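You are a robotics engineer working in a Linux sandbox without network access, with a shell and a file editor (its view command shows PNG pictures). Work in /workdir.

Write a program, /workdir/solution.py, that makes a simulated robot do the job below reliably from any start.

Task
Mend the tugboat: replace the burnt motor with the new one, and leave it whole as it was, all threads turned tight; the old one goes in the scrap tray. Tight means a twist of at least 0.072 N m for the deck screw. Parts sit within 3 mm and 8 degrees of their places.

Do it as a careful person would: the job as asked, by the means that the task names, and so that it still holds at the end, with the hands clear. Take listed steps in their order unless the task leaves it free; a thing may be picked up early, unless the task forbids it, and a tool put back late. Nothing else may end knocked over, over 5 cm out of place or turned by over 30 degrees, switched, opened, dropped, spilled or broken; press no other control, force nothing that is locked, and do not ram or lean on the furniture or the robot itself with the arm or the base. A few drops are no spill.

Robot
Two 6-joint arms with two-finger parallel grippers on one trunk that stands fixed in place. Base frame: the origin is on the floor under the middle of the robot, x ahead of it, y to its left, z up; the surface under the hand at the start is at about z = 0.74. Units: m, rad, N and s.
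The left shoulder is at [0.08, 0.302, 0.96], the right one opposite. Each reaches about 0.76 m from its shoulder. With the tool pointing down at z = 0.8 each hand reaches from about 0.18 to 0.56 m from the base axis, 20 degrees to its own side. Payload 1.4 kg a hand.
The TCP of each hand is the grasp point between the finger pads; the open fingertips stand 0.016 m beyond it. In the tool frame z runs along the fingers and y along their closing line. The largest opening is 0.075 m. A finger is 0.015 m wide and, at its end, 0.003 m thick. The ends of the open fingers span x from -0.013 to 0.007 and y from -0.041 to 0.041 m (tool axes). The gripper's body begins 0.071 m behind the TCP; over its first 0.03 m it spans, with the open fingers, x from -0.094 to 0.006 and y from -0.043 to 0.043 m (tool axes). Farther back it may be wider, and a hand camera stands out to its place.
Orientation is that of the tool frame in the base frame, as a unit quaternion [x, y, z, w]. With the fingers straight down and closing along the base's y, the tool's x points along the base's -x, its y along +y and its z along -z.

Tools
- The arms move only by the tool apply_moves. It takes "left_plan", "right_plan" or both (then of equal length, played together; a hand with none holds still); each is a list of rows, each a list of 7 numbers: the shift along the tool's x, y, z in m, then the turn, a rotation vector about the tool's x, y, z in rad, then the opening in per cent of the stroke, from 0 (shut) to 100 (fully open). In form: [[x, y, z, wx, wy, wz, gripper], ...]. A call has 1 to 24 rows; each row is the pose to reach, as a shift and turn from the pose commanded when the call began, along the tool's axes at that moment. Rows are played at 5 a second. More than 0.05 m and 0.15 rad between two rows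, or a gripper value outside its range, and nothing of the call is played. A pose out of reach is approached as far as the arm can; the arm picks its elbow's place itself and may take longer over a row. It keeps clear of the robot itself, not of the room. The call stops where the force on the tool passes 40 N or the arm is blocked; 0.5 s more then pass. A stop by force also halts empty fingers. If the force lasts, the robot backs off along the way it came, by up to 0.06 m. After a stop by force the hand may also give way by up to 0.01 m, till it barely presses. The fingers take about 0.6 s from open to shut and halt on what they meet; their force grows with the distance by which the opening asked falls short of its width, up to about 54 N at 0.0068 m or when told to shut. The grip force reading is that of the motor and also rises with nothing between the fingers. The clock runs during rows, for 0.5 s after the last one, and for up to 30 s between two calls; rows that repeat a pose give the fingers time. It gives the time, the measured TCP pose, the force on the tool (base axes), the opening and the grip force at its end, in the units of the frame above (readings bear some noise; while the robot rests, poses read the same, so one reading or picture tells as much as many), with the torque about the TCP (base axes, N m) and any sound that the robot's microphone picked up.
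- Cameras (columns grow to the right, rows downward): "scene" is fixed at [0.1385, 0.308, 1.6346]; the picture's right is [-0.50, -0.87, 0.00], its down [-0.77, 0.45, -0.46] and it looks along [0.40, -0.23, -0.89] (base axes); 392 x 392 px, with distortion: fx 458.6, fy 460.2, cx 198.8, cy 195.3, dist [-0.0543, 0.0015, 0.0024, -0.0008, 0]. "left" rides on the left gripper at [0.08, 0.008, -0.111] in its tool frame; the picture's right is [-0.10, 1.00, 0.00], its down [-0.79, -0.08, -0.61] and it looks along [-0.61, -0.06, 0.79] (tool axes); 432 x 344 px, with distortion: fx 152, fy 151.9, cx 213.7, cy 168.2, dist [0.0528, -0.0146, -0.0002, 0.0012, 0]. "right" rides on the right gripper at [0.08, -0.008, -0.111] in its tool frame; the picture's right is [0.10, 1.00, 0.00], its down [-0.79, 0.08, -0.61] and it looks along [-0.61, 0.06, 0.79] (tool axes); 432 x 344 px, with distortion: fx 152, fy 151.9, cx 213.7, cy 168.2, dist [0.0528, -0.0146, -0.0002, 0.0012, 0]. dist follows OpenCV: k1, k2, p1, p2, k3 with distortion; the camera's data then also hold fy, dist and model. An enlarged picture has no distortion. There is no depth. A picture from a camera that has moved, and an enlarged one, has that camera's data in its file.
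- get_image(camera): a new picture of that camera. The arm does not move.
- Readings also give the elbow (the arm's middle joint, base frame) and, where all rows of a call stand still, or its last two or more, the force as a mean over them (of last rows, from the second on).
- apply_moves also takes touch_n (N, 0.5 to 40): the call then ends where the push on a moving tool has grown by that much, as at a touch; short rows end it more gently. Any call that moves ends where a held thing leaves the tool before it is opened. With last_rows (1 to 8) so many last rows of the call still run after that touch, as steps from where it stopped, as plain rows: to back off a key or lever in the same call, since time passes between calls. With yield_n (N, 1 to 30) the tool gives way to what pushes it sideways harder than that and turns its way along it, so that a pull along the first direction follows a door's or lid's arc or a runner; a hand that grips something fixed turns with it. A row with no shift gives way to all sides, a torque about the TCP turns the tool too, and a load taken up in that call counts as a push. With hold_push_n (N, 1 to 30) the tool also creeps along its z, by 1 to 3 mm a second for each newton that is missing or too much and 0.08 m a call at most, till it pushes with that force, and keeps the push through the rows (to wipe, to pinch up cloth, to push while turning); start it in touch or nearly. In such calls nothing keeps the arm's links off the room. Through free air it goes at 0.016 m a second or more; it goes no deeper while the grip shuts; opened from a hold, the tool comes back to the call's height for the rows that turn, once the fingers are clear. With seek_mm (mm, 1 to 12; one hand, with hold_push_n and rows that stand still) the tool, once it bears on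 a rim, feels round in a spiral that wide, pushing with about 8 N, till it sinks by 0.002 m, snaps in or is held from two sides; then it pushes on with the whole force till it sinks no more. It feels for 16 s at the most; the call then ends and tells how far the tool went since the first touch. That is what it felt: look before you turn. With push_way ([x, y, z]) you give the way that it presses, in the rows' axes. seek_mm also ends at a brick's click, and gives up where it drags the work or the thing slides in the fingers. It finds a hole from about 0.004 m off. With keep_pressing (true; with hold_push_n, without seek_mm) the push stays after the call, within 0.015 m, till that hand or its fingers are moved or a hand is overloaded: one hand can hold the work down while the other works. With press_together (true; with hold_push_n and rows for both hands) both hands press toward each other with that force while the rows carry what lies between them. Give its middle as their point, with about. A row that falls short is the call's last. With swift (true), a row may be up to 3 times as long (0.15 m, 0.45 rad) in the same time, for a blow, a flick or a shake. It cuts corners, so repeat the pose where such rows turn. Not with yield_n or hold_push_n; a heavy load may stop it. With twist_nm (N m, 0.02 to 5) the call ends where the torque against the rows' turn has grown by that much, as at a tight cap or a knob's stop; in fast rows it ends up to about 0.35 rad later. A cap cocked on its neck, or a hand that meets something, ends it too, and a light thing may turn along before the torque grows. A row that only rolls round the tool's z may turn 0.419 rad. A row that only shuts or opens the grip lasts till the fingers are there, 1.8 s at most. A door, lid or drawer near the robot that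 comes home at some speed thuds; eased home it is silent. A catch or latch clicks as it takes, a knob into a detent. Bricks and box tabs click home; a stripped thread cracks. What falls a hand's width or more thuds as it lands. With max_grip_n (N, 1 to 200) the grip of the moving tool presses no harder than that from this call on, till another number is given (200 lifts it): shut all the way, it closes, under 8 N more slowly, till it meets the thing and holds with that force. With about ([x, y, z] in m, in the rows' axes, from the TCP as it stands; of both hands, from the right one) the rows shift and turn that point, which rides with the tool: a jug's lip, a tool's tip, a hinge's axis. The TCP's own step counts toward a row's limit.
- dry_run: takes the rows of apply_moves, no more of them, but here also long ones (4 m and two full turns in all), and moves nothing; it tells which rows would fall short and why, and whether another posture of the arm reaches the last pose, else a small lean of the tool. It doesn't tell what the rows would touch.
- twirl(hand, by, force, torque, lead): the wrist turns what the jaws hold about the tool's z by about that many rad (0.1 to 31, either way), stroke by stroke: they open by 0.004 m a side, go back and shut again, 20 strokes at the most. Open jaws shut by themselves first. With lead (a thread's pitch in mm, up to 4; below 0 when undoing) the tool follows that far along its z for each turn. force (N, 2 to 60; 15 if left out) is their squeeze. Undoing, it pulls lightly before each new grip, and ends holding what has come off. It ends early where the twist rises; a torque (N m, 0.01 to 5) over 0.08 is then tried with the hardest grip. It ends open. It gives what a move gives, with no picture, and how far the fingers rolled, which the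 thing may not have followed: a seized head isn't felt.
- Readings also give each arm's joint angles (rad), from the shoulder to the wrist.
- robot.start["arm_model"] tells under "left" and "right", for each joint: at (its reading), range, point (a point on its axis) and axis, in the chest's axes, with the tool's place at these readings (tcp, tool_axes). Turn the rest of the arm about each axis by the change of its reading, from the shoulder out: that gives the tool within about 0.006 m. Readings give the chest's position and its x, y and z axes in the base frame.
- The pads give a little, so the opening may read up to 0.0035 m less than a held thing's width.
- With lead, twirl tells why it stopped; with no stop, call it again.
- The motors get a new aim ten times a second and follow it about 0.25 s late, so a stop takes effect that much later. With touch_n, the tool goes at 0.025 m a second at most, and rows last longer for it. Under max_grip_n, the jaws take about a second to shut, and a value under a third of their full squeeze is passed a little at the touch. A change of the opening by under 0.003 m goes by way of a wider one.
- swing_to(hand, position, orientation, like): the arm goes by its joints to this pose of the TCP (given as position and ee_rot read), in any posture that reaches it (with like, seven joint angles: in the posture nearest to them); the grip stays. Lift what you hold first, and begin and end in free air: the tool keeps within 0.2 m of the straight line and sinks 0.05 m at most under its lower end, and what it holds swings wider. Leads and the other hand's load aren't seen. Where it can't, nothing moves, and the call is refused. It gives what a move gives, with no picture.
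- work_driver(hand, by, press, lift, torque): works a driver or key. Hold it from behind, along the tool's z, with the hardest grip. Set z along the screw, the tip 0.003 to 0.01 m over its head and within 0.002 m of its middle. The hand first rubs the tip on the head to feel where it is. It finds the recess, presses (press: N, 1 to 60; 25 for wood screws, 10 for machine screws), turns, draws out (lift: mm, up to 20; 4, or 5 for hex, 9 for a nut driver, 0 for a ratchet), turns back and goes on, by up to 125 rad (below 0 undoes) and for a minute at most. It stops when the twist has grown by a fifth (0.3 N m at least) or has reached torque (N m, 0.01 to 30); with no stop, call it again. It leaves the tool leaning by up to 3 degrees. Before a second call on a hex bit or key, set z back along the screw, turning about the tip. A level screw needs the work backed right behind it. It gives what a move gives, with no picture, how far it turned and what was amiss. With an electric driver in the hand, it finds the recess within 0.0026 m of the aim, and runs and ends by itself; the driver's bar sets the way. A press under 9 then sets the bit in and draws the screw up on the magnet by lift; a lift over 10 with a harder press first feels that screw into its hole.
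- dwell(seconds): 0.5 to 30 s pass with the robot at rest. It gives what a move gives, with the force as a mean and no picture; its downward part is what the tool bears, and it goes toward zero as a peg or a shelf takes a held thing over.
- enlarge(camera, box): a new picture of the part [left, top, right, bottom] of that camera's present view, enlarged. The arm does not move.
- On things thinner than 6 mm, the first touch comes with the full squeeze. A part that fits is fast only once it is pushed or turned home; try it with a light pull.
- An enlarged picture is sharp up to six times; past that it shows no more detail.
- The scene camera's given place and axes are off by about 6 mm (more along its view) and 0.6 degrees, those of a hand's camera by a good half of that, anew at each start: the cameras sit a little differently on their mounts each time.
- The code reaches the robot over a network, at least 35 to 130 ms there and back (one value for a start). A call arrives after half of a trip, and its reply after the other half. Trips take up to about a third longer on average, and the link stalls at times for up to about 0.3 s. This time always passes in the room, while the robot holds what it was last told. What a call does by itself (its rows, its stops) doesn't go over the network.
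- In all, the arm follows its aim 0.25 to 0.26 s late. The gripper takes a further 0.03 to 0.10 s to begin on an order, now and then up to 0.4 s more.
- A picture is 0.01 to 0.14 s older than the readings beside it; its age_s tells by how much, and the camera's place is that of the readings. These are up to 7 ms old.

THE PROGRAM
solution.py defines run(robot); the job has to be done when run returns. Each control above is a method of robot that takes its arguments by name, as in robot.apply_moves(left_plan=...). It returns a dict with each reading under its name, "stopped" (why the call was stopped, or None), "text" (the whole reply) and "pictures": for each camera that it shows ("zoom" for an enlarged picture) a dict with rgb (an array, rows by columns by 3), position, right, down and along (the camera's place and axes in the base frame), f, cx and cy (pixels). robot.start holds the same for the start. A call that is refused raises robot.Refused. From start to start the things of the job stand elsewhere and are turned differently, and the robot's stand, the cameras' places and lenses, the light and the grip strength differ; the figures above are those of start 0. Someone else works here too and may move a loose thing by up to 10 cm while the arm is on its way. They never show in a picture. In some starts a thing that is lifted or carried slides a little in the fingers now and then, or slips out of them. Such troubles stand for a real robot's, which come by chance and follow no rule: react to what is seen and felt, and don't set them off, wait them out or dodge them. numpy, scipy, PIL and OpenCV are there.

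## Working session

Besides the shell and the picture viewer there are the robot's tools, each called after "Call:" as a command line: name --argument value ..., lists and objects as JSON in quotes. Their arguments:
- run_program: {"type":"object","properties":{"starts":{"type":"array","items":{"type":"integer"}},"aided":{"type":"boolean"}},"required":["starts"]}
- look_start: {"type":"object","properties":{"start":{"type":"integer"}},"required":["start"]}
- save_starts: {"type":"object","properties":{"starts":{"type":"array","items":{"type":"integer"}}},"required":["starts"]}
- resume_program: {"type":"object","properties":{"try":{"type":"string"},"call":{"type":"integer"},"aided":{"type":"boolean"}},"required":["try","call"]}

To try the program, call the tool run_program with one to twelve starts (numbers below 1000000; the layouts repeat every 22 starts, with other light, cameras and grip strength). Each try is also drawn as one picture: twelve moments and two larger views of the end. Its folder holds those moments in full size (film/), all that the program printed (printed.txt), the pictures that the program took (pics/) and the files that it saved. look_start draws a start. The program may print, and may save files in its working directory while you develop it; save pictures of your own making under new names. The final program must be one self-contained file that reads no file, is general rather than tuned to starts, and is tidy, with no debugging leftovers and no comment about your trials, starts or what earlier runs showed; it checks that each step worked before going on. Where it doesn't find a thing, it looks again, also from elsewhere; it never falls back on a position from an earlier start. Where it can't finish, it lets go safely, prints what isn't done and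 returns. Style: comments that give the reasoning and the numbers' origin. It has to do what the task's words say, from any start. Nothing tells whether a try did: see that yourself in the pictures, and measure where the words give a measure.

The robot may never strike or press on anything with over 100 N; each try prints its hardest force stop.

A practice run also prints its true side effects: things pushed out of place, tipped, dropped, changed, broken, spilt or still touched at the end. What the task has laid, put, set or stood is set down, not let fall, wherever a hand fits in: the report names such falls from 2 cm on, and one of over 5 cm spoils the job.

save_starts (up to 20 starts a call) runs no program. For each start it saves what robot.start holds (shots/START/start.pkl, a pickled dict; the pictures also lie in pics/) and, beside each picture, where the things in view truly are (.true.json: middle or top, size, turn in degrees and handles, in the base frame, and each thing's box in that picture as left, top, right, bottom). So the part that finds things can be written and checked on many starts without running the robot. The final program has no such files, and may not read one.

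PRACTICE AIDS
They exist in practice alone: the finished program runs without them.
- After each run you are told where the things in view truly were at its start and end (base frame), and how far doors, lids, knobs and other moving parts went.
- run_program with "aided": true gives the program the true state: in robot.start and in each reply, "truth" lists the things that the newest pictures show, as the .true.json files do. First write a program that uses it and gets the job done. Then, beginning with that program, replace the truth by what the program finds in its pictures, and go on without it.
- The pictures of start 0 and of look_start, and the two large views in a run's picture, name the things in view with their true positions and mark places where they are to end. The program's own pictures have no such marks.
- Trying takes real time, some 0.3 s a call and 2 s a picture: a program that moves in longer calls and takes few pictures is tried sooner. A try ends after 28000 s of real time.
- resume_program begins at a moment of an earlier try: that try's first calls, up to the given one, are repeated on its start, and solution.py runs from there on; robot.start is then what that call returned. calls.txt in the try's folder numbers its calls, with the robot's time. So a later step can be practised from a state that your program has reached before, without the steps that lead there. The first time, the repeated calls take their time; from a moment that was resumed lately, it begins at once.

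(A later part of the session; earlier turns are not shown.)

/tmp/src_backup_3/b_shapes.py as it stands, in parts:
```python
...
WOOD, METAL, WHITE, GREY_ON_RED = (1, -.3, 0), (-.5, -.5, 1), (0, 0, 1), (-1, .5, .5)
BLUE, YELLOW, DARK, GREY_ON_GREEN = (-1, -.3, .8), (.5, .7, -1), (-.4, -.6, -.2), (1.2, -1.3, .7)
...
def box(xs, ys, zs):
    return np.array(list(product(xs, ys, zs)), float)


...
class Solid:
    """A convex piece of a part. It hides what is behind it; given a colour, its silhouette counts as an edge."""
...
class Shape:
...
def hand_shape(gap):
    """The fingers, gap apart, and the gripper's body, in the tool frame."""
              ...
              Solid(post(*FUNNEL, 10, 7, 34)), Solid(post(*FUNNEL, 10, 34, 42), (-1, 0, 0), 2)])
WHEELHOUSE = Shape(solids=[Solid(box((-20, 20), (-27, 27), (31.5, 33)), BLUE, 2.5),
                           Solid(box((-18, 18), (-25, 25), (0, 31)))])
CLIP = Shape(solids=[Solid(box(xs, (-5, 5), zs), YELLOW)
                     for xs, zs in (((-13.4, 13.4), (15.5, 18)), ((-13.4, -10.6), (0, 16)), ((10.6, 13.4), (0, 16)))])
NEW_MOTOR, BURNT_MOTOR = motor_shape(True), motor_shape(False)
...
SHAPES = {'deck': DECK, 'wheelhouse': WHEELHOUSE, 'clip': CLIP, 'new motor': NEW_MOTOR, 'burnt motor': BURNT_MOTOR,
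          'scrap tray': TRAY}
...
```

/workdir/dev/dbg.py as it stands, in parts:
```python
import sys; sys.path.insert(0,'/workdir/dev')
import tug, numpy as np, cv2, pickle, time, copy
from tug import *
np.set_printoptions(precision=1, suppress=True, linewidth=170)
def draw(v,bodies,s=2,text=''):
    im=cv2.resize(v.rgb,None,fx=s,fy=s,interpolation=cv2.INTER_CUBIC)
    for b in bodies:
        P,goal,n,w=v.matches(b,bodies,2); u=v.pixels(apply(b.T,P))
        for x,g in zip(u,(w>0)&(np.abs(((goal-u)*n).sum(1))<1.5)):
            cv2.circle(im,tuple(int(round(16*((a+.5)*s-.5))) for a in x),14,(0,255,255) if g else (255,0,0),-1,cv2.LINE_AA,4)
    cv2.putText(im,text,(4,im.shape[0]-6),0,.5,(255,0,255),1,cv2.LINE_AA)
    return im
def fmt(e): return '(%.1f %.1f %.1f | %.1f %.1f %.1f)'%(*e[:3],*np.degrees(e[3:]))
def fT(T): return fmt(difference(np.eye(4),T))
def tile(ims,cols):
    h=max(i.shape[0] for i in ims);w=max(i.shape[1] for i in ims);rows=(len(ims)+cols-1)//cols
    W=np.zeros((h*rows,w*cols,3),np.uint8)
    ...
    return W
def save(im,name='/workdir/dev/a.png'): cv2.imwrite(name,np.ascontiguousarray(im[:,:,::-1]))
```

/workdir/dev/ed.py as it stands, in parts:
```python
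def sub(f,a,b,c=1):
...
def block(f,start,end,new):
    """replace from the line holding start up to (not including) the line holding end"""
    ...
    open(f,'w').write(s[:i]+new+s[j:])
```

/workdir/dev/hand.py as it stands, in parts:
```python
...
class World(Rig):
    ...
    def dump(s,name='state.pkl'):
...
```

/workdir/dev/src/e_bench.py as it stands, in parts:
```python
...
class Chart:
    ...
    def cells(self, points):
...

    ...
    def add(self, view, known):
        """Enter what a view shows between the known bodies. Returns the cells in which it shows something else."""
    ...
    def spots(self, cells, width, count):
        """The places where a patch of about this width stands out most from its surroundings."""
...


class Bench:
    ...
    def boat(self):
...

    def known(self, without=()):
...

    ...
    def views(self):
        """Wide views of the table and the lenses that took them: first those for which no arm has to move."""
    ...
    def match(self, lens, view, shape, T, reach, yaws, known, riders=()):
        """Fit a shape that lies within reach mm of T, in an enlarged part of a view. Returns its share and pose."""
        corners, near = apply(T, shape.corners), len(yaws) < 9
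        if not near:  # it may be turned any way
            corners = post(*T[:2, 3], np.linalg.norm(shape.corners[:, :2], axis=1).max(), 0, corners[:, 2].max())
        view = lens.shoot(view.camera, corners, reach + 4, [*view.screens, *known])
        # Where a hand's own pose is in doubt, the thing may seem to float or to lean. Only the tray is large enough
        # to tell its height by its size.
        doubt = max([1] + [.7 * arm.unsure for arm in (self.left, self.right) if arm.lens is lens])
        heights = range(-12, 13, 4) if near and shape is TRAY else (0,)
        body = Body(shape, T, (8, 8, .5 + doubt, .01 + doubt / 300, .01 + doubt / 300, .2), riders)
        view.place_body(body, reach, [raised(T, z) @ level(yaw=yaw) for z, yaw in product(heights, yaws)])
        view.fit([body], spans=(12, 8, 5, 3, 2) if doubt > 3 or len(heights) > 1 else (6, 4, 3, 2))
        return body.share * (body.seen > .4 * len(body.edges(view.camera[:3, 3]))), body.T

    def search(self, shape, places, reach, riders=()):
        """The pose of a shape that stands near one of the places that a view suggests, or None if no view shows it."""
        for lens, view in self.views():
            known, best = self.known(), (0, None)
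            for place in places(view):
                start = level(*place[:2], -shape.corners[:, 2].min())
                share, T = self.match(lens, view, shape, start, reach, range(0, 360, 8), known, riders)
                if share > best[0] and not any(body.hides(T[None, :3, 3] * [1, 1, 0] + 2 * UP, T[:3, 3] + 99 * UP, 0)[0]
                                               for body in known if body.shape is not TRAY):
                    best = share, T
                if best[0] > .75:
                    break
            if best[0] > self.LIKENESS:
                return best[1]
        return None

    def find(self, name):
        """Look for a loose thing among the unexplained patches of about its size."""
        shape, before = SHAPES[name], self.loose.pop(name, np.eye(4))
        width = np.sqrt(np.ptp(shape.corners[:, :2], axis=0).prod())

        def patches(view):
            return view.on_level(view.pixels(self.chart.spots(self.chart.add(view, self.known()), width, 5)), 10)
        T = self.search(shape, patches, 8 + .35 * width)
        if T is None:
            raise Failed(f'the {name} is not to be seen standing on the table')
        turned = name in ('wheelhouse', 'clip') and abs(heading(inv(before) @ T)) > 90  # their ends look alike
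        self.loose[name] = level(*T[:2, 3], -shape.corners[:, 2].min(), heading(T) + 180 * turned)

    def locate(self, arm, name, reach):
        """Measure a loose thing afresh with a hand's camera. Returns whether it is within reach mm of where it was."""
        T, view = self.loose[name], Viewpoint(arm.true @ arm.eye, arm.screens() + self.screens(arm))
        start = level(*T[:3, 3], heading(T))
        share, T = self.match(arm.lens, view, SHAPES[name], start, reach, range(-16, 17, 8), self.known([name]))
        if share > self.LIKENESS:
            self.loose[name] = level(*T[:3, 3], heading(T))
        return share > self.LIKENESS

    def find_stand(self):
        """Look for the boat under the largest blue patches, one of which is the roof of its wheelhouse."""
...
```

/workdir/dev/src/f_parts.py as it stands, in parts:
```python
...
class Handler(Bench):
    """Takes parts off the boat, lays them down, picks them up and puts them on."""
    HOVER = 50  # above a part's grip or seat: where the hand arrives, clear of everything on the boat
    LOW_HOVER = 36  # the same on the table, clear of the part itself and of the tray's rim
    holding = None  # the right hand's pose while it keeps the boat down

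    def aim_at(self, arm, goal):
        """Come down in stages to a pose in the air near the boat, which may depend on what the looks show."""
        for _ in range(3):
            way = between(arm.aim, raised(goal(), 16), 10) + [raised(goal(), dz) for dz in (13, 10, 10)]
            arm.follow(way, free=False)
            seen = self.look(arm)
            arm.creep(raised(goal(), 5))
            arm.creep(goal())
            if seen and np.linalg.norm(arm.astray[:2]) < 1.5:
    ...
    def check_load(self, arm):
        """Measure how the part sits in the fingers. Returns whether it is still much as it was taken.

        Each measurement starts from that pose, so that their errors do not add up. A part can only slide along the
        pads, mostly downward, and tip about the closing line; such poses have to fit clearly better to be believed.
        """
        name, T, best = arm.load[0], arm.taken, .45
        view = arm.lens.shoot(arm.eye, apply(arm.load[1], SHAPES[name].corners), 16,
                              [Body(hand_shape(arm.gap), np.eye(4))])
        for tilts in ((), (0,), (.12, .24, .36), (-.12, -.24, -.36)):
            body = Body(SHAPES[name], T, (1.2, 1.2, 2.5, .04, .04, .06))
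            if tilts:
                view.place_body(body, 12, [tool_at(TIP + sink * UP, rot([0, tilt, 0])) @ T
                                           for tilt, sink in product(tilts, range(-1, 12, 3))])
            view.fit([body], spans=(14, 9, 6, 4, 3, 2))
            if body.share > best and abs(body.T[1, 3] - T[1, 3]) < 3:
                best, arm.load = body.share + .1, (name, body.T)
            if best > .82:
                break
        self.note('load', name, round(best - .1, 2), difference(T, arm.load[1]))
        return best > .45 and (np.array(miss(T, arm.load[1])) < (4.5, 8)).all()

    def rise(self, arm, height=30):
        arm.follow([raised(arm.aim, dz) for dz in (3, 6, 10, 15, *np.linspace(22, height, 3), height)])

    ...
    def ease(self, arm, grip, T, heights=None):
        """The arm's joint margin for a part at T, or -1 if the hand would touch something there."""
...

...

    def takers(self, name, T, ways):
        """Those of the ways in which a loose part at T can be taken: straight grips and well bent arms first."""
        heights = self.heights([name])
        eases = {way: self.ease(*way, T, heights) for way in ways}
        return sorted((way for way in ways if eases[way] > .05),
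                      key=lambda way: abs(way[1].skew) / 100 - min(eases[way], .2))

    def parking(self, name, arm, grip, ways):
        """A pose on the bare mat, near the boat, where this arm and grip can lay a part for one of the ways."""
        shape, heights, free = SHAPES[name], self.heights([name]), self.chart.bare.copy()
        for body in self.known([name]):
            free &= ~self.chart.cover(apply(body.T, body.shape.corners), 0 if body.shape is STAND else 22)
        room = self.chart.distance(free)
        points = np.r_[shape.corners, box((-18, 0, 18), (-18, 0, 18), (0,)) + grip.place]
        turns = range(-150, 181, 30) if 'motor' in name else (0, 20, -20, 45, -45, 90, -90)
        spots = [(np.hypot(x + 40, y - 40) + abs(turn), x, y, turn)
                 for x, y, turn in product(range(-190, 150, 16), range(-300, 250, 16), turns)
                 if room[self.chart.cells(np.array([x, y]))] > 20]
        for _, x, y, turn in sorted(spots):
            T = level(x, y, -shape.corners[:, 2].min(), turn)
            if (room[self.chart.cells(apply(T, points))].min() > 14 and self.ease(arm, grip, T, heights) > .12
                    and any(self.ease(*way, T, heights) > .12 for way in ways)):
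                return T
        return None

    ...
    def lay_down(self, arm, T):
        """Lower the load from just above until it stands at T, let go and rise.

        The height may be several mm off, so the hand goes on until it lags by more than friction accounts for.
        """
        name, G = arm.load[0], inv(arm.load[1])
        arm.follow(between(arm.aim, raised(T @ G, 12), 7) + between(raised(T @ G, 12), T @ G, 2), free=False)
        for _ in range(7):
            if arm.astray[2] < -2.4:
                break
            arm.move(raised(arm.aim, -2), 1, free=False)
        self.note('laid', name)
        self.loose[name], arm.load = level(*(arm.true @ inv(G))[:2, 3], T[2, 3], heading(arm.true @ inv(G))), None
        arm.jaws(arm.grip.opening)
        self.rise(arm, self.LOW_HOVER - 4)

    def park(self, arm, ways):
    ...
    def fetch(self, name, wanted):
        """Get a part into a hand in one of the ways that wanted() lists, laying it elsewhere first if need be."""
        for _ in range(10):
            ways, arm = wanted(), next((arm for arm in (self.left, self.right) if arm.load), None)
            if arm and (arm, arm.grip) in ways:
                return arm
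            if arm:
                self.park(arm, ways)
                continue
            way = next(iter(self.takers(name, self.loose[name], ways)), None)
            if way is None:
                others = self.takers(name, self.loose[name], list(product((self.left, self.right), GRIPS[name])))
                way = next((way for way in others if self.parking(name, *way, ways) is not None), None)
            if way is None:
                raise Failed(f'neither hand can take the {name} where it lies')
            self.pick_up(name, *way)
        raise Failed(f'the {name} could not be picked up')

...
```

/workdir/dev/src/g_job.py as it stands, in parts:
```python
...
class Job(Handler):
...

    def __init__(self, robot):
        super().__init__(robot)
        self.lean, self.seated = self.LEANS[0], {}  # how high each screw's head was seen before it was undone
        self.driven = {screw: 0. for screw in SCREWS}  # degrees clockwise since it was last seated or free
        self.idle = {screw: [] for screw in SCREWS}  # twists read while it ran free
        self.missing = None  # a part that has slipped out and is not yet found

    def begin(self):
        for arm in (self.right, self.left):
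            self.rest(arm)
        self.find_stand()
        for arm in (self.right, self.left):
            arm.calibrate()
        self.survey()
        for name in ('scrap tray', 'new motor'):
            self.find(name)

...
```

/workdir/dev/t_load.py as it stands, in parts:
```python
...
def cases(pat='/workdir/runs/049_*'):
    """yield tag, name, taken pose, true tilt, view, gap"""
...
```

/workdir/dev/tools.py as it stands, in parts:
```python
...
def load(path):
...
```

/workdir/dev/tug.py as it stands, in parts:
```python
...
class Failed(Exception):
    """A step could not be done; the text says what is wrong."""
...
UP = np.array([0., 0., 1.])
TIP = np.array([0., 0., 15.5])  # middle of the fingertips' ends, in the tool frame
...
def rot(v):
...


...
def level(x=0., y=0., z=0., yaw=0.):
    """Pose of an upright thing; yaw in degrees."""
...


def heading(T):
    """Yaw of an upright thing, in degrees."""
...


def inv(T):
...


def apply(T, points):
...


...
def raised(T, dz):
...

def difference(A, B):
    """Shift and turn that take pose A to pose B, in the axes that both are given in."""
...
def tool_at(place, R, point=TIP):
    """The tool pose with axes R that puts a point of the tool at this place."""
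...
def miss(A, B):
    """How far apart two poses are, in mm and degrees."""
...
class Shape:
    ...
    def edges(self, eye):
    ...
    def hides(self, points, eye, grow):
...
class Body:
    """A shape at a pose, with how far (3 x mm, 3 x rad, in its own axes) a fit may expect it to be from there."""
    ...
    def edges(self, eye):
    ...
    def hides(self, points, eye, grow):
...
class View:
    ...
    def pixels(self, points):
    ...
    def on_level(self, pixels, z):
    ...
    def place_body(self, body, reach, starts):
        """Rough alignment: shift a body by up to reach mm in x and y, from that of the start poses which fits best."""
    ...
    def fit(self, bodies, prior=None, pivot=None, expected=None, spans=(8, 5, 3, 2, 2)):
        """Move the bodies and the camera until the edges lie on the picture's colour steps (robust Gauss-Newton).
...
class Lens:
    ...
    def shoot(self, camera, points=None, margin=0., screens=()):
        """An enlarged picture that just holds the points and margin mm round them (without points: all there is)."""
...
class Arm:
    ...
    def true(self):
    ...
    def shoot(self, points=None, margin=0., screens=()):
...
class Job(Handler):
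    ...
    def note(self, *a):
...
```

```bash
cd /workdir/dev; python3 - <<'EOF'
from ed import *
sub('src/b_shapes.py','''WHEELHOUSE = Shape(solids=[Solid(box((-20, 20), (-27, 27), (31.5, 33)), BLUE, 2.5),
                           Solid(box((-18, 18), (-25, 25), (0, 31)))])''','''WHEELHOUSE = Shape(solids=[Solid(box((-20.1, 20.1), (-27, 27), (31, 33)), BLUE, 2.5),
                           Solid(box((-18.7, 18.7), (-25, 25), (0, 31)), WHITE, 2.5)])''')
EOF
cat ed.py; ./build.sh; cat > t.py <<'EOF'
from t_load import *
import time
out=[]
for tag,name,T,ch,v in cases():
    R=[]; t0=time.time()
    for tilts in ((), (0,), (.12, .24, .36,.48), (-.12, -.24, -.36,-.48)):
        body = Body(SHAPES[name], T, (1.2, 1.2, 2.5, .04, .04, .06))
        if tilts:
            v.place_body(body, 12, [tool_at(TIP + sink * UP, rot([0, tilt, 0])) @ T for tilt, sink in product(tilts, range(-1, 12, 3))])
        v.fit([body], spans=(14, 9, 6, 4, 3, 2)); R.append((body.share,difference(T,body.T),body.T,body.seen))
    out.append((tag,name,R))
    b=max(R[1:],key=lambda r:r[0])
    if R[0][0]<.72 or b[0]>R[0][0]+.08 or (np.array(miss(T,R[0][2]))>(4.5,8)).any(): print(tag[-12:],name[:7],'%.2f/%d'%(R[0][0],R[0][3]),fmt(R[0][1]),'  alt %.2f/%d'%(b[0],b[3]),fmt(b[1]))
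pickle.dump(out,open('/tmp/loads.pkl','wb')); print(len(out))
EOF
python3 t.py
```

```text
def sub(f,a,b,c=1):
    f='/workdir/dev/src/'+f; s=open(f).read(); assert s.count(a)>=1,(f,a); assert c==0 or s.count(a)==1,('many',f,a); open(f,'w').write(s.replace(a,b))
def block(f,start,end,new):
    """replace from the line holding start up to (not including) the line holding end"""
    f='/workdir/dev/src/'+f; s=open(f).read(); assert s.count(start)==1,(f,start,s.count(start)); i=s.rfind('\n',0,s.index(start))+1
    j=len(s) if end is None else s.rfind('\n',0,s.index(end,s.index(start)+len(start)))+1
    open(f,'w').write(s[:i]+new+s[j:])
_start22/v55 clip 0.59/94 (0.5 0.1 0.5 | -0.6 -0.5 0.5)   alt 0.79/100 (2.8 0.1 -0.2 | -0.4 7.4 -0.3)
_start22/v76 new mot 0.55/91 (0.1 0.0 -1.0 | 0.0 1.0 -0.3)   alt 0.45/87 (-6.0 -0.3 3.5 | 0.7 6.5 -0.8)
_start22/v87 clip 0.57/91 (-0.4 -0.1 0.7 | 0.1 1.6 0.7)   alt 0.71/95 (0.6 -0.0 1.3 | -0.1 6.3 0.4)
_start22/v92 clip 0.70/91 (-0.5 -0.0 0.8 | 0.2 1.5 0.3)   alt 0.75/88 (-1.4 -0.5 1.9 | 1.3 1.2 1.1)
_start23/v48 clip 0.70/93 (-0.2 0.1 0.3 | -0.7 2.3 0.5)   alt 0.79/98 (1.1 0.1 0.2 | -0.4 7.2 -0.5)
_start23/v71 new mot 0.67/84 (1.1 -0.1 -0.5 | 0.3 0.6 -0.8)   alt 0.68/84 (1.7 -0.0 -1.3 | 0.3 0.6 -0.7)
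_start23/v75 new mot 0.63/84 (1.1 -0.1 -0.1 | 0.3 1.7 -0.5)   alt 0.63/84 (2.0 0.0 -1.2 | -0.1 1.6 -0.2)
_start23/v88 new mot 0.57/103 (0.8 -0.0 -0.7 | -0.6 0.1 -0.5)   alt 0.56/103 (1.1 0.0 -1.3 | -0.6 -0.4 -0.4)
_start23/v99 clip 0.70/92 (-0.7 0.0 0.7 | -0.2 1.3 0.1)   alt 0.78/95 (0.3 0.0 1.0 | -0.1 6.2 -0.6)
_start24/v69 new mot 0.58/103 (-0.2 0.1 -0.7 | -0.6 -0.4 0.2)   alt 0.62/103 (-0.1 0.1 -0.9 | -0.6 -0.6 0.2)
_start25/v81 new mot 0.50/111 (-0.3 0.4 0.1 | 2.8 -0.1 1.7)   alt 0.56/89 (-1.6 0.9 2.0 | -0.3 0.1 -0.4)
_start25/v85 new mot 0.37/95 (-0.4 0.8 -0.4 | 1.6 -2.1 -0.8)   alt 0.51/75 (-6.3 0.5 7.5 | 0.1 -4.9 -0.3)
_start26/v74 new mot 0.60/101 (-0.0 0.1 -0.6 | -0.5 1.3 -0.3)   alt 0.61/103 (-1.3 0.1 -0.6 | 0.0 -4.9 -0.5)
_start28/v43 clip 0.64/80 (-0.2 -0.2 -0.0 | 0.3 0.2 0.1)   alt 0.73/85 (-6.8 -0.8 2.4 | -0.0 -12.7 -0.5)
_start28/v48 clip 0.70/79 (-0.1 -0.1 -0.1 | 0.1 0.2 -0.4)   alt 0.85/97 (-4.4 -0.2 -0.6 | 0.8 -12.5 -0.8)
_start28/v75 new mot 0.69/97 (-0.1 -0.0 -0.7 | 0.3 1.2 0.3)   alt 0.68/97 (-1.4 -0.2 1.1 | 0.7 0.6 0.1)
_start28/v88 clip 0.70/81 (-0.4 0.0 -0.0 | 0.3 -0.1 0.3)   alt 0.69/81 (-0.2 0.0 -0.5 | 0.3 -0.3 0.3)
9_start29/v9 wheelho 0.66/70 (-0.5 0.1 -0.7 | -0.6 -1.3 -1.1)   alt 0.74/70 (0.2 0.0 -1.6 | -0.8 -1.2 -1.3)
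_start29/v14 wheelho 0.61/71 (-0.3 -0.7 -1.2 | -0.0 -1.5 -0.7)   alt 0.93/72 (12.9 0.3 -3.4 | -1.1 16.6 -1.6)
_start29/v67 clip 0.73/82 (1.2 -0.0 -0.7 | -0.3 -0.0 0.9)   alt 0.85/97 (-3.4 0.1 -1.1 | 0.2 -13.9 -0.4)
_start29/v72 burnt m 0.50/54 (-0.6 -0.1 -0.5 | -0.3 -0.2 0.0)   alt 0.85/53 (-2.2 0.1 -1.0 | 0.0 4.1 0.7)
_start29/v88 new mot 0.70/81 (0.0 -0.0 -0.9 | -0.5 0.3 0.0)   alt 0.70/81 (0.2 0.0 -1.2 | -0.5 0.4 0.0)
start29/v139 wheelho 0.71/69 (-0.4 0.4 -0.9 | -0.4 -1.1 -0.6)   alt 0.94/70 (12.0 0.5 -2.5 | -0.9 16.1 -0.9)
start29/v141 wheelho 0.67/69 (-0.4 0.3 -0.7 | -0.4 -0.9 -0.5)   alt 0.90/71 (12.1 0.7 -2.7 | -1.4 16.1 -1.4)
start29/v144 wheelho 0.68/69 (-0.2 -0.4 -0.8 | -0.0 -0.9 -0.2)   alt 0.70/70 (0.1 -0.3 -1.3 | -0.1 -0.8 -0.3)
start29/v152 wheelho 0.01/68 (0.0 -0.1 -0.0 | -0.3 -0.1 -0.1)   alt 1.00/70 (0.5 -0.1 21.2 | 0.3 -24.1 0.2)
start29/v157 wheelho 0.01/69 (-0.1 0.3 0.0 | 1.2 0.2 0.3)   alt 1.00/69 (0.3 -0.0 21.2 | 0.2 -24.5 0.1)
start29/v161 wheelho 0.03/69 (0.0 0.4 -0.0 | 1.5 -0.1 0.5)   alt 1.00/70 (0.4 -0.1 21.1 | 0.2 -24.2 0.3)
start29/v166 wheelho 0.00/69 (0.0 0.0 0.0 | -0.0 -0.0 -0.0)   alt 1.00/69 (0.4 0.1 21.2 | 0.0 -24.2 0.1)
start29/v174 wheelho 0.66/70 (-0.2 -0.4 -1.0 | 0.4 -1.1 0.1)   alt 0.94/70 (10.3 0.9 0.2 | -1.3 15.8 -1.1)
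start29/v178 wheelho 0.77/69 (-0.1 0.1 -1.0 | -0.6 -0.8 -0.6)   alt 0.86/70 (11.5 2.2 -3.4 | -4.2 14.2 -3.9)
start29/v182 wheelho 0.54/69 (-1.3 -0.3 -1.9 | 0.2 -0.6 0.6)   alt 0.54/68 (9.0 -2.0 -3.3 | -1.8 14.8 2.0)
_start30/v73 new mot 0.53/91 (-0.2 -0.1 -0.9 | -0.2 0.9 0.2)   alt 0.54/90 (-0.4 -0.1 -0.7 | -0.1 0.9 0.1)
_start31/v46 clip 0.69/96 (-0.5 0.1 0.1 | -0.3 3.2 -0.5)   alt 0.69/99 (0.0 0.1 0.5 | -0.4 5.8 -0.4)
_start31/v68 new mot 0.62/82 (-0.1 -0.1 -0.2 | 0.2 0.5 -0.5)   alt 0.62/47 (-9.7 0.8 7.4 | -0.7 20.5 -0.1)
_start31/v73 new mot 0.71/82 (0.0 -0.2 -0.2 | 0.4 0.5 -0.5)   alt 0.79/82 (0.7 -0.1 -1.0 | 0.2 0.8 -0.3)
_start31/v79 new mot 0.57/82 (-0.1 -0.1 -0.2 | 0.4 0.5 -0.5)   alt 0.58/38 (-5.6 2.8 -0.1 | 0.3 19.4 -0.9)
_start31/v90 clip 0.68/95 (-0.3 0.1 1.3 | -0.7 2.4 0.8)   alt 0.73/95 (0.4 0.1 0.6 | -0.9 2.9 0.7)
_start32/v45 clip 0.75/83 (-0.4 0.2 0.7 | -0.6 0.8 -0.1)   alt 0.84/81 (-0.9 -0.3 1.1 | 0.7 0.3 0.9)
_start32/v47 clip 0.69/84 (-0.2 0.2 0.3 | -0.7 0.5 -0.3)   alt 0.79/89 (1.0 0.2 1.0 | -0.7 6.6 -0.4)
_start32/v75 new mot 0.04/80 (-0.6 -0.4 -0.5 | -0.6 0.2 -0.4)   alt 0.55/60 (-11.7 -0.7 10.6 | 1.1 -2.6 -1.8)
_start32/v79 new mot 0.14/80 (0.8 -0.7 0.7 | -0.2 -0.2 -0.1)   alt 0.63/59 (-11.4 -0.8 9.9 | 0.1 -4.8 -0.2)
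_start32/v95 new mot 0.70/97 (0.5 -0.1 -0.2 | 0.2 1.3 -0.0)   alt 0.65/97 (-0.4 -0.2 1.1 | 0.8 0.9 -0.3)
start32/v106 clip 0.74/80 (-0.2 -0.1 1.2 | 0.5 0.0 0.1)   alt 0.82/97 (-5.3 0.0 0.3 | 0.3 -15.5 -0.1)
start32/v108 clip 0.71/79 (-0.4 -0.1 1.3 | 0.3 0.2 0.3)   alt 0.70/79 (-1.0 -0.3 2.3 | 0.7 0.5 0.6)
start32/v112 clip 0.69/80 (-0.4 -0.1 1.5 | 0.4 -0.2 0.2)   alt 0.82/97 (-4.3 -0.1 0.9 | 0.4 -12.0 -0.2)
250Traceback (most recent call last):
  File "<stdin>", line 2, in <module>
  File "/workdir/dev/ed.py", line 2, in sub
    f='/workdir/dev/src/'+f; s=open(f).read(); assert s.count(a)>=1,(f,a); assert c==0 or s.count(a)==1,('many',f,a); open(f,'w').write(s.replace(a,b))
                               ~~~~^^^
FileNotFoundError: [Errno 2] No such file or directory: '/workdir/dev/src/src/b_shapes.py'
```

```bash
cd /workdir/dev; python3 - <<'EOF'
from ed import *
sub('b_shapes.py','''WHEELHOUSE = Shape(solids=[Solid(box((-20, 20), (-27, 27), (31.5, 33)), BLUE, 2.5),
                           Solid(box((-18, 18), (-25, 25), (0, 31)))])''','''WHEELHOUSE = Shape(solids=[Solid(box((-20.1, 20.1), (-27, 27), (31, 33)), BLUE, 2.5),
                           Solid(box((-18.7, 18.7), (-25, 25), (0, 31)), WHITE, 2.5)])''')
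EOF
./build.sh; python3 t.py | grep wheelho; cat > t2.py <<'EOF'
from t_load import *
R={t:r for t,n,r in pickle.load(open('/tmp/loads.pkl','rb'))}
ims=[]
for tag,name,T,ch,v in cases():
    if any(tag.endswith(k) for k in ('22/v55','28/v48','32/v106','29/v67','25/v85','32/v75')):
        r=R[tag]; b=max(r[1:],key=lambda r:r[0])
        for x in (r[0],b): ims.append(draw(v,[Body(SHAPES[name],x[2])],1,f'{tag[-8:]} {x[0]:.2f} '+fmt(x[1])))
save(tile(ims,4))
EOF
python3 t2.py
```

```text
start29/v152 wheelho 0.20/109 (-1.5 -0.3 -1.6 | -0.2 0.8 -0.0)   alt 0.95/109 (0.9 0.1 20.6 | -0.1 -23.4 0.1)
start29/v157 wheelho 0.17/109 (-1.6 -0.1 -1.2 | -0.9 0.8 -0.2)   alt 0.76/109 (1.0 -0.2 20.1 | 0.4 -23.6 0.3)
start29/v161 wheelho 0.18/109 (-1.7 0.2 -1.3 | -0.1 0.9 0.1)   alt 0.92/109 (0.9 0.0 20.5 | -0.1 -23.5 0.2)
start29/v166 wheelho 0.17/109 (-1.6 -0.0 -1.4 | -0.2 0.8 0.0)   alt 0.88/108 (1.0 0.3 20.4 | -0.4 -23.4 -0.1)
start29/v182 wheelho 0.62/111 (-1.3 0.2 -2.3 | -0.1 -0.1 0.7)   alt 0.62/111 (-1.4 0.1 -2.2 | 0.0 -0.1 0.7)
```

View /workdir/dev/a.png

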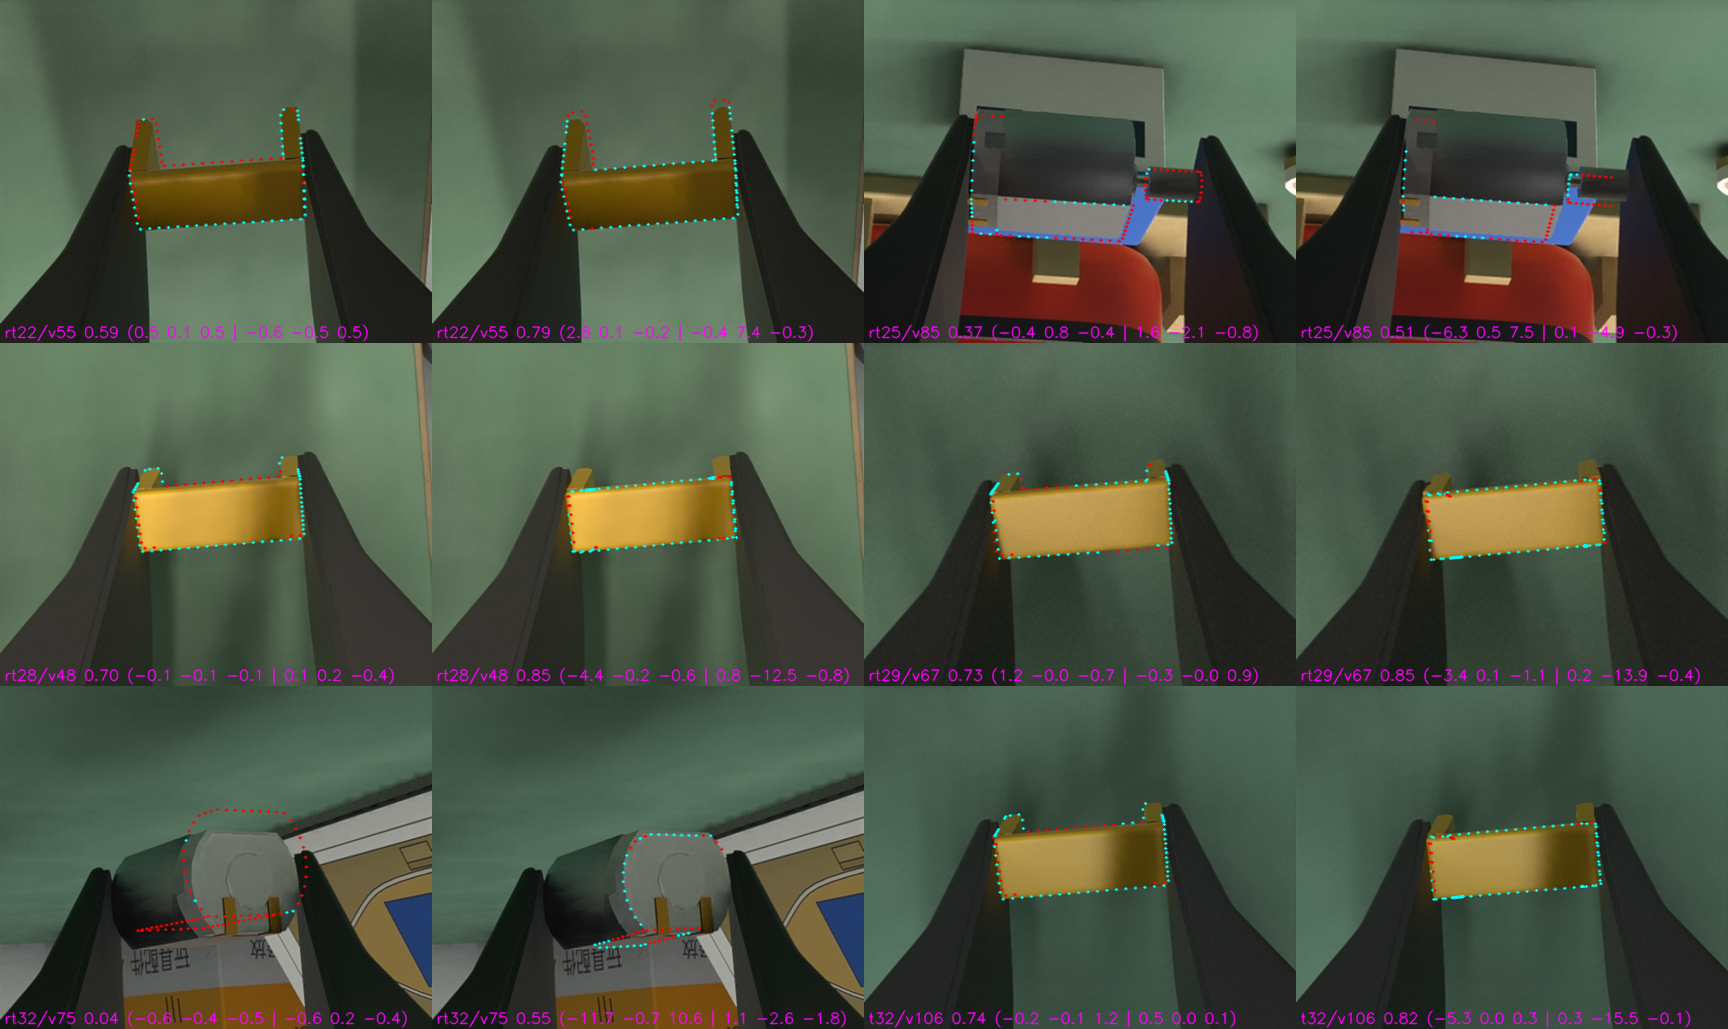

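```bash
cd /workdir/dev; cat > t2.py <<'EOF'
from t_load import *
C=[c for c in cases() if c[1]=='clip']; print(len(C))
def mk(ox,hy,bz,lt,z0,top): return Shape(solids=[Solid(box(xs, (-hy, hy), zs), YELLOW) for xs, zs in (((-ox, ox), (bz, top)), ((-ox, -ox+lt), (z0, bz+.5)), ((ox-lt, ox), (z0, bz+.5)))])
def ev(p):
    W=mk(*p); S=[];D=[]
    for tag,name,T,ch,v in C[::2]:
        b=Body(W,T,(1.2,1.2,2.5,.04,.04,.06)); v.fit([b],spans=(14,9,6,4,3,2)); S.append(b.share); D.append(difference(T,b.T))
    D=np.array(D); D[:,3:]=np.degrees(D[:,3:]); return np.mean(S),np.percentile(S,10),np.median(np.abs(D),0),np.median(D,0)
p=np.array([13.4,5,15.5,2.8,0,18]); best=ev(p); print(p,best)
for it in range(3):
    for k,st in ((2,.4),(3,.3),(0,.15),(1,.2),(4,.5)):
        for s in (1,-1):
            q=p.copy(); q[k]+=s*st; e=ev(q)
            if e[0]>best[0]+.002: p,best=q,e; print(np.round(p,2).tolist(),round(e[0],3),round(e[1],2),e[2],e[3]); break
EOF
python3 t2.py
```

```text
50
[13.4  5.  15.5  2.8  0.  18. ] (np.float64(0.7643812725077277), np.float64(0.6867167919799498), array([0.4, 0.2, 0.7, 0.5, 1.8, 0.4]), array([-0.2,  0. ,  0.7, -0.3,  1.8, -0.1]))
[13.4, 5.0, 15.9, 2.8, 0.0, 18.0] 0.797 0.72 [0.4 0.1 0.5 0.5 1.  0.4] [-0.1  0.1  0.4 -0.4  1.  -0.3]
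[13.4, 5.0, 15.9, 2.5, 0.0, 18.0] 0.858 0.76 [0.5 0.1 0.7 0.2 1.1 0.2] [-0.3 -0.1  0.7  0.2  1.1  0.2]
[13.4, 5.0, 15.9, 2.5, 0.5, 18.0] 0.863 0.78 [0.5 0.1 0.7 0.3 1.2 0.2] [-0.3 -0.1  0.7  0.2  1.2  0.2]
```

```bash
cd /workdir/dev; python3 - <<'EOF'
from ed import *
sub('b_shapes.py','((-13.4, 13.4), (15.5, 18)), ((-13.4, -10.6), (0, 16)), ((10.6, 13.4), (0, 16))','((-13.4, 13.4), (16, 18)), ((-13.4, -11), (0, 16.5)), ((11, 13.4), (0, 16.5))')
block('f_parts.py',"name, T, best = arm.load[0], arm.taken, .45","    def rise(self",'''        name, T, best, seen = arm.load[0], arm.taken, .3, 20
        view = arm.lens.shoot(arm.eye, apply(arm.load[1], SHAPES[name].corners), 16,
                              [Body(hand_shape(arm.gap), np.eye(4))])
        for tilts in ((), (0,), np.linspace(.12, .48, 4), np.linspace(-.12, -.48, 4)):
            body = Body(SHAPES[name], T, (1.2, 1.2, 2.5, .04, .04, .06))
            if len(tilts):
                view.place_body(body, 12, [tool_at(TIP + sink * UP, rot([0, tilt, 0])) @ T
                                           for tilt, sink in product(tilts, range(-1, 12, 3))])
            view.fit([body], spans=(14, 9, 6, 4, 3, 2))
            seen = max(seen, body.seen)  # so that a pose gains nothing by hiding its edges behind the fingers
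            if body.matched / seen > best and abs(body.T[1, 3] - T[1, 3]) < 3:
                best, arm.load = body.matched / seen + .14, (name, body.T)
            if best > .86:
                break
        self.note('load', name, round(best - .14, 2), difference(T, arm.load[1]))
        return best > .55 and (np.array(miss(T, arm.load[1])) < (4.5, 8)).all()

''')
EOF
./build.sh; cat > t.py <<'EOF'
from t_load import *
class A: pass
Job.note=lambda s,*a: N.append(a)
J=Job.__new__(Job); n=0
for tag,name,T,ch,v in cases():
    N=[]; arm=A(); arm.load=(name,T); arm.taken=T; arm.eye=None; arm.gap=20; arm.lens=A(); arm.lens.shoot=lambda *a: v
    ok=J.check_load(arm); n+=1
    if not ok or N[0][2]<.55 or (np.array(miss(T,arm.load[1]))>(2.5,4)).any(): print(tag[-12:],name,ok,N[0][2],fmt(N[0][3]))
EOF
python3 t.py
```

```text
_start25/v81 new motor True 0.5 (-0.3 0.4 0.1 | 2.8 -0.1 1.7)
_start25/v85 new motor False 0.37 (-0.4 0.8 -0.4 | 1.6 -2.1 -0.8)
_start29/v72 burnt motor True 0.83 (-2.2 0.1 -1.0 | 0.0 4.1 0.7)
start29/v152 wheelhouse False 0.82 (0.9 0.1 20.6 | -0.1 -23.4 0.1)
start29/v157 wheelhouse False 0.76 (1.0 -0.2 20.1 | 0.4 -23.6 0.3)
start29/v161 wheelhouse False 0.79 (0.9 0.0 20.5 | -0.1 -23.5 0.2)
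start29/v166 wheelhouse False 0.75 (1.0 0.3 20.4 | -0.4 -23.4 -0.1)
start29/v182 wheelhouse True 0.62 (-1.3 0.2 -2.3 | -0.1 -0.1 0.7)
_start30/v73 new motor True 0.53 (-0.2 -0.1 -0.9 | -0.2 0.9 0.2)
_start32/v75 new motor False 0.41 (-11.7 -0.7 10.6 | 1.1 -2.6 -1.8)
_start32/v79 new motor False 0.44 (-12.2 -0.8 10.6 | 1.1 -2.1 -1.0)
```

```bash
cd /workdir/dev; python3 - <<'EOF'
from ed import *
sub('f_parts.py','''        self.note('laid', name)
''','''        self.note('laid', name)
        if arm.true[2, 3] > (T @ G)[2, 3] + 14:
            self.barred.append(T[:2, 3])
            raise Failed(f'the hand is stopped too high to let the {name} go')
''')
sub('f_parts.py','''    holding = None  # the right hand's pose while it keeps the boat down

''','''
    def __init__(self, robot):
        super().__init__(robot)
        self.holding = None  # the right hand's pose while it keeps the boat down
        self.barred = []  # places on the table that a hand did not get down to

''')
sub('f_parts.py','''                 if room[self.chart.cells(np.array([x, y]))] > 20]''','''                 if room[self.chart.cells(np.array([x, y]))] > 20
                 and all(np.hypot(*(place - (x, y))) > 50 for place in self.barred)]''')
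block('f_parts.py','    def takers(self','    def parking(self','''    def access(self, name, T, way, heights):
        """The ease of taking a loose part at T; it is slight where the boat would hide the part from the hand."""
        arm, grip = way
        eye = apply(raised(T @ grip.pose, self.LOW_HOVER), arm.eye[:3, 3])
        hidden = self.boat().hides(apply(T, SHAPES[name].corners), eye, 0).mean() > .4
        return min(self.ease(arm, grip, T, heights), .06 if hidden else .2)

    def takers(self, name, ways):
        """Those of the ways in which a loose part can be taken: straight grips and well bent arms first."""
        heights = self.heights([name])
        eases = {way: self.access(name, self.loose[name], way, heights) for way in ways}
        return sorted((way for way in ways if eases[way] > .05), key=lambda way: abs(way[1].skew) / 100 - eases[way])

''')
sub('f_parts.py','any(self.ease(*way, T, heights) > .12 for way in ways)','any(self.access(name, T, way, heights) > .12 for way in ways)')
sub('f_parts.py','self.takers(name, self.loose[name], ways)','self.takers(name, ways)')
sub('f_parts.py','self.takers(name, self.loose[name], list(','self.takers(name, list(')
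sub('f_parts.py','''            if way is None:
                raise Failed(f'neither hand can take''','''            if way is None:
                self.find(name)
                raise Failed(f'neither hand can take''')
sub('e_bench.py','''        return body.share * (body.seen > .4 * len(body.edges(view.camera[:3, 3]))), body.T''','''        return body.share * (body.seen > (.2 if near else .4) * len(body.edges(view.camera[:3, 3]))), body.T''')
block('e_bench.py','    def search(self','        for lens, view in self.views():','''    def search(self, shape, places, reach, riders=()):
        """The pose of a shape that stands near one of the places that a view suggests, or None if no view shows it."""
''')
block('e_bench.py','    def find(self, name)','    def locate(self','''    def find(self, name):
        """Look for a loose thing among the unexplained patches of about its size."""
        shape, before = SHAPES[name], self.loose.pop(name, None)
        width = np.sqrt(np.ptp(shape.corners[:, :2], axis=0).prod())

        def patches(view):
            return view.on_level(view.pixels(self.chart.spots(self.chart.add(view, self.known()), width, 5)), 10)
        try:
            T = self.search(shape, patches, 8 + .35 * width)
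        finally:
            if before is not None:  # it is looked at again before it is touched
                self.loose[name] = before
        if T is None:
            raise Failed(f'the {name} is not to be seen standing on the table')
        turned = name in ('wheelhouse', 'clip') and abs(heading(T if before is None else inv(before) @ T)) > 90
        self.loose[name] = level(*T[:2, 3], -shape.corners[:, 2].min(), heading(T) + 180 * turned)  # ends look alike

''')
sub('g_job.py','''        self.find_stand()
''','''        if self.hull is None:
            self.find_stand()
''')
EOF
./build.sh; cat offline.py plan_test.py
```

```text
"""fake robot from a saved start: enlarge is emulated by resampling the start picture"""
import sys,pickle,json; sys.path.insert(0,'/workdir/dev')
import numpy as np, cv2
class Fake:
    def __init__(s,n):
        s.start=pickle.load(open(f'/workdir/shots/{n}/start.pkl','rb')); s.truth={}; s.n=0
        for c in ('scene','left','right'):
            for t in json.load(open(f'/workdir/shots/{n}/pics/000_{c}.true.json'))['things']:
                if 'centre' in t: s.truth[t['name']]=t
    def enlarge(s,camera,box):
        s.n+=1
        p=s.start['pictures'][camera]; h,w=p['rgb'].shape[:2]; k=w/(box[2]-box[0])
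        K=np.array([[p['f'],0,p['cx']],[0,p['fy'],p['cy']],[0,0,1]]); N=np.array([[p['f']*k,0,(p['cx']-box[0])*k],[0,p['f']*k,(p['cy']-box[1])*k],[0,0,1]])
        m=cv2.initUndistortRectifyMap(K,p['dist'],None,N,(w,h),cv2.CV_32FC1)
        return {'pictures':{'zoom':dict(rgb=cv2.remap(p['rgb'],*m,cv2.INTER_CUBIC),f=N[0,0],cx=N[0,2],cy=N[1,2])}}

import tug
from tug import *
class Kin(Fake):
    """perfect arms, no physics"""
    class Refused(Exception): pass
    def __init__(s,n):
        super().__init__(n); s.r=dict(s.start); s.rows=0; s.log=[]
        s.chain={a:Chain(s.start['arm_model'][a],pose((0,0,960))) for a in('left','right')}
    def apply_moves(s,left_plan=None,right_plan=None,**k):
        r=dict(s.r,text='',stopped=None)
        for a,plan in(('left',left_plan),('right',right_plan)):
            if plan is None: continue
            assert 1<=len(plan)<=24; s.rows+=len(plan)+3
            T0=pose(1000*np.array(r[a+'_position']),Rotation.from_quat(r[a+'_ee_rot']).as_matrix()); q=np.array(r[a+'_joint angles'])[Chain.USED]; P=T0
            for row in plan:
                T=T0@pose(1000*np.array(row[:3]),rot(row[3:6])); m=miss(P,T); P=T
                assert m[0]<58*(3 if k.get('swift') else 1) and m[1]<11*(3 if k.get('swift') else 1),m
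                q2=s.chain[a].solve(T,q)
                if q2 is None: r['text']='out of reach'; print('OUT OF REACH'); break
                q=q2
            r[a+'_position']=T[:3,3]/1000; r[a+'_ee_rot']=Rotation.from_matrix(T[:3,:3]).as_quat(); r[a+'_joint angles']=np.insert(q,2,0); r[a+'_finger_gap']=row[6]*.00075
        s.r=r; return r
def stub(J,f):
    """replace the vision by the truth"""
    b=1000*np.array(f.truth['tugboat hull']['centre'][:2])
    def place(n,z):
        t=f.truth[n]; return level(*(1000*np.array(t['centre'][:2])-b),z,t['yaw']-90)
    def find_stand():
        old=J.link.stand; J.link.stand=level(*b,740); J.hull=np.eye(4)
        for a in(J.left,J.right): a.aim=inv(J.link.stand)@old@a.aim
    def survey():
        c=J.chart; c.seen[:]=True; c.bare[:]=True
        c.bare&=~c.cover(apply(place('cross screwdriver',0),box((-17,17),(-102,102),(0,))),5)
        c.bare&=~c.cover(box((75,145),(159,249),(0,)),3)
        c.bare&=~c.cover(box((max(190,place('new motor',0)[0,3]+35),400),(-230,230),(0,)))
    def find(n):
        if n=='new motor' and n not in J.loose: J.loose[n]=place(n,7.5)@level(0,-4.2,0)
        if n=='scrap tray': J.loose[n]=place(n,0)@level(yaw=90)
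    J.find_stand,J.survey,J.find=find_stand,survey,find
    J.look=lambda *a,**k:True
    J.locate=lambda *a,**k:True
    J.check_load=lambda *a,**k:True
    J.chart.add=lambda *a:None
    for a in(J.left,J.right):
        a.calibrate=lambda:None; a.shoot=lambda *a,**k:None
    def close_on(arm,name,grip,where):
        arm.jaws(grip.width); arm.load,arm.grip=(name,inv(arm.true)@where@level(yaw=grip.skew)),grip; return True
    J.close_on=close_on
    J.offset=lambda *a:(0,0)
    for a in(J.left,J.right): a.press=lambda *a,**k:'pop snap'
from dbg import *
from offline import *
import traceback
from multiprocessing import Pool
def one(S):
    f=Kin(S); J=Job(f); stub(J,f); t=time.time(); out=f'{S}: '
    J.undo=J.tighten=lambda s: (r:=J.reach_screw(s),J.notes.append([*r,J.lean]) if len(J.notes)<4 else 0,J.hop(s,r[1]),J.hop(s,r[0]),J.rise(J.left)); J.seat_of=lambda a,n: HOME[n]
    J.notes=[]
    ld=J.lay_down
    def lay(arm,T,*a,**k): J.notes.append(f'{arm.name[0]}:{arm.load[0][:5]}({T[0,3]:.0f},{T[1,3]:.0f},{heading(T):.0f})'); return ld(arm,T,*a,**k)
    J.lay_down=lay
    pu=J.pick_up
    def pick(name,arm,grip): J.notes.append(f'{arm.name[0]}^{name[:5]}[{hand_yaw(grip.pose)-grip.skew:.0f},{np.degrees(np.arcsin(-grip.pose[2,0])):.0f},{grip.skew}]'); return pu(name,arm,grip)
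    J.pick_up=pick
    try:
        for text,g in J.steps(): g()
    except Exception as e: out+=f'FAIL at {text}: {e!r} '+(traceback.format_exc()[-300:] if not isinstance(e,Failed) else '')
    return out+' '.join(str(n if isinstance(n,str) else [int(x) for x in n]) for n in J.notes)+f' rows {f.rows} {time.time()-t:.0f}s'
if __name__=='__main__':
    for r in Pool(2).imap(one,[int(a) for a in sys.argv[1:]] or range(22)): print(r)
```

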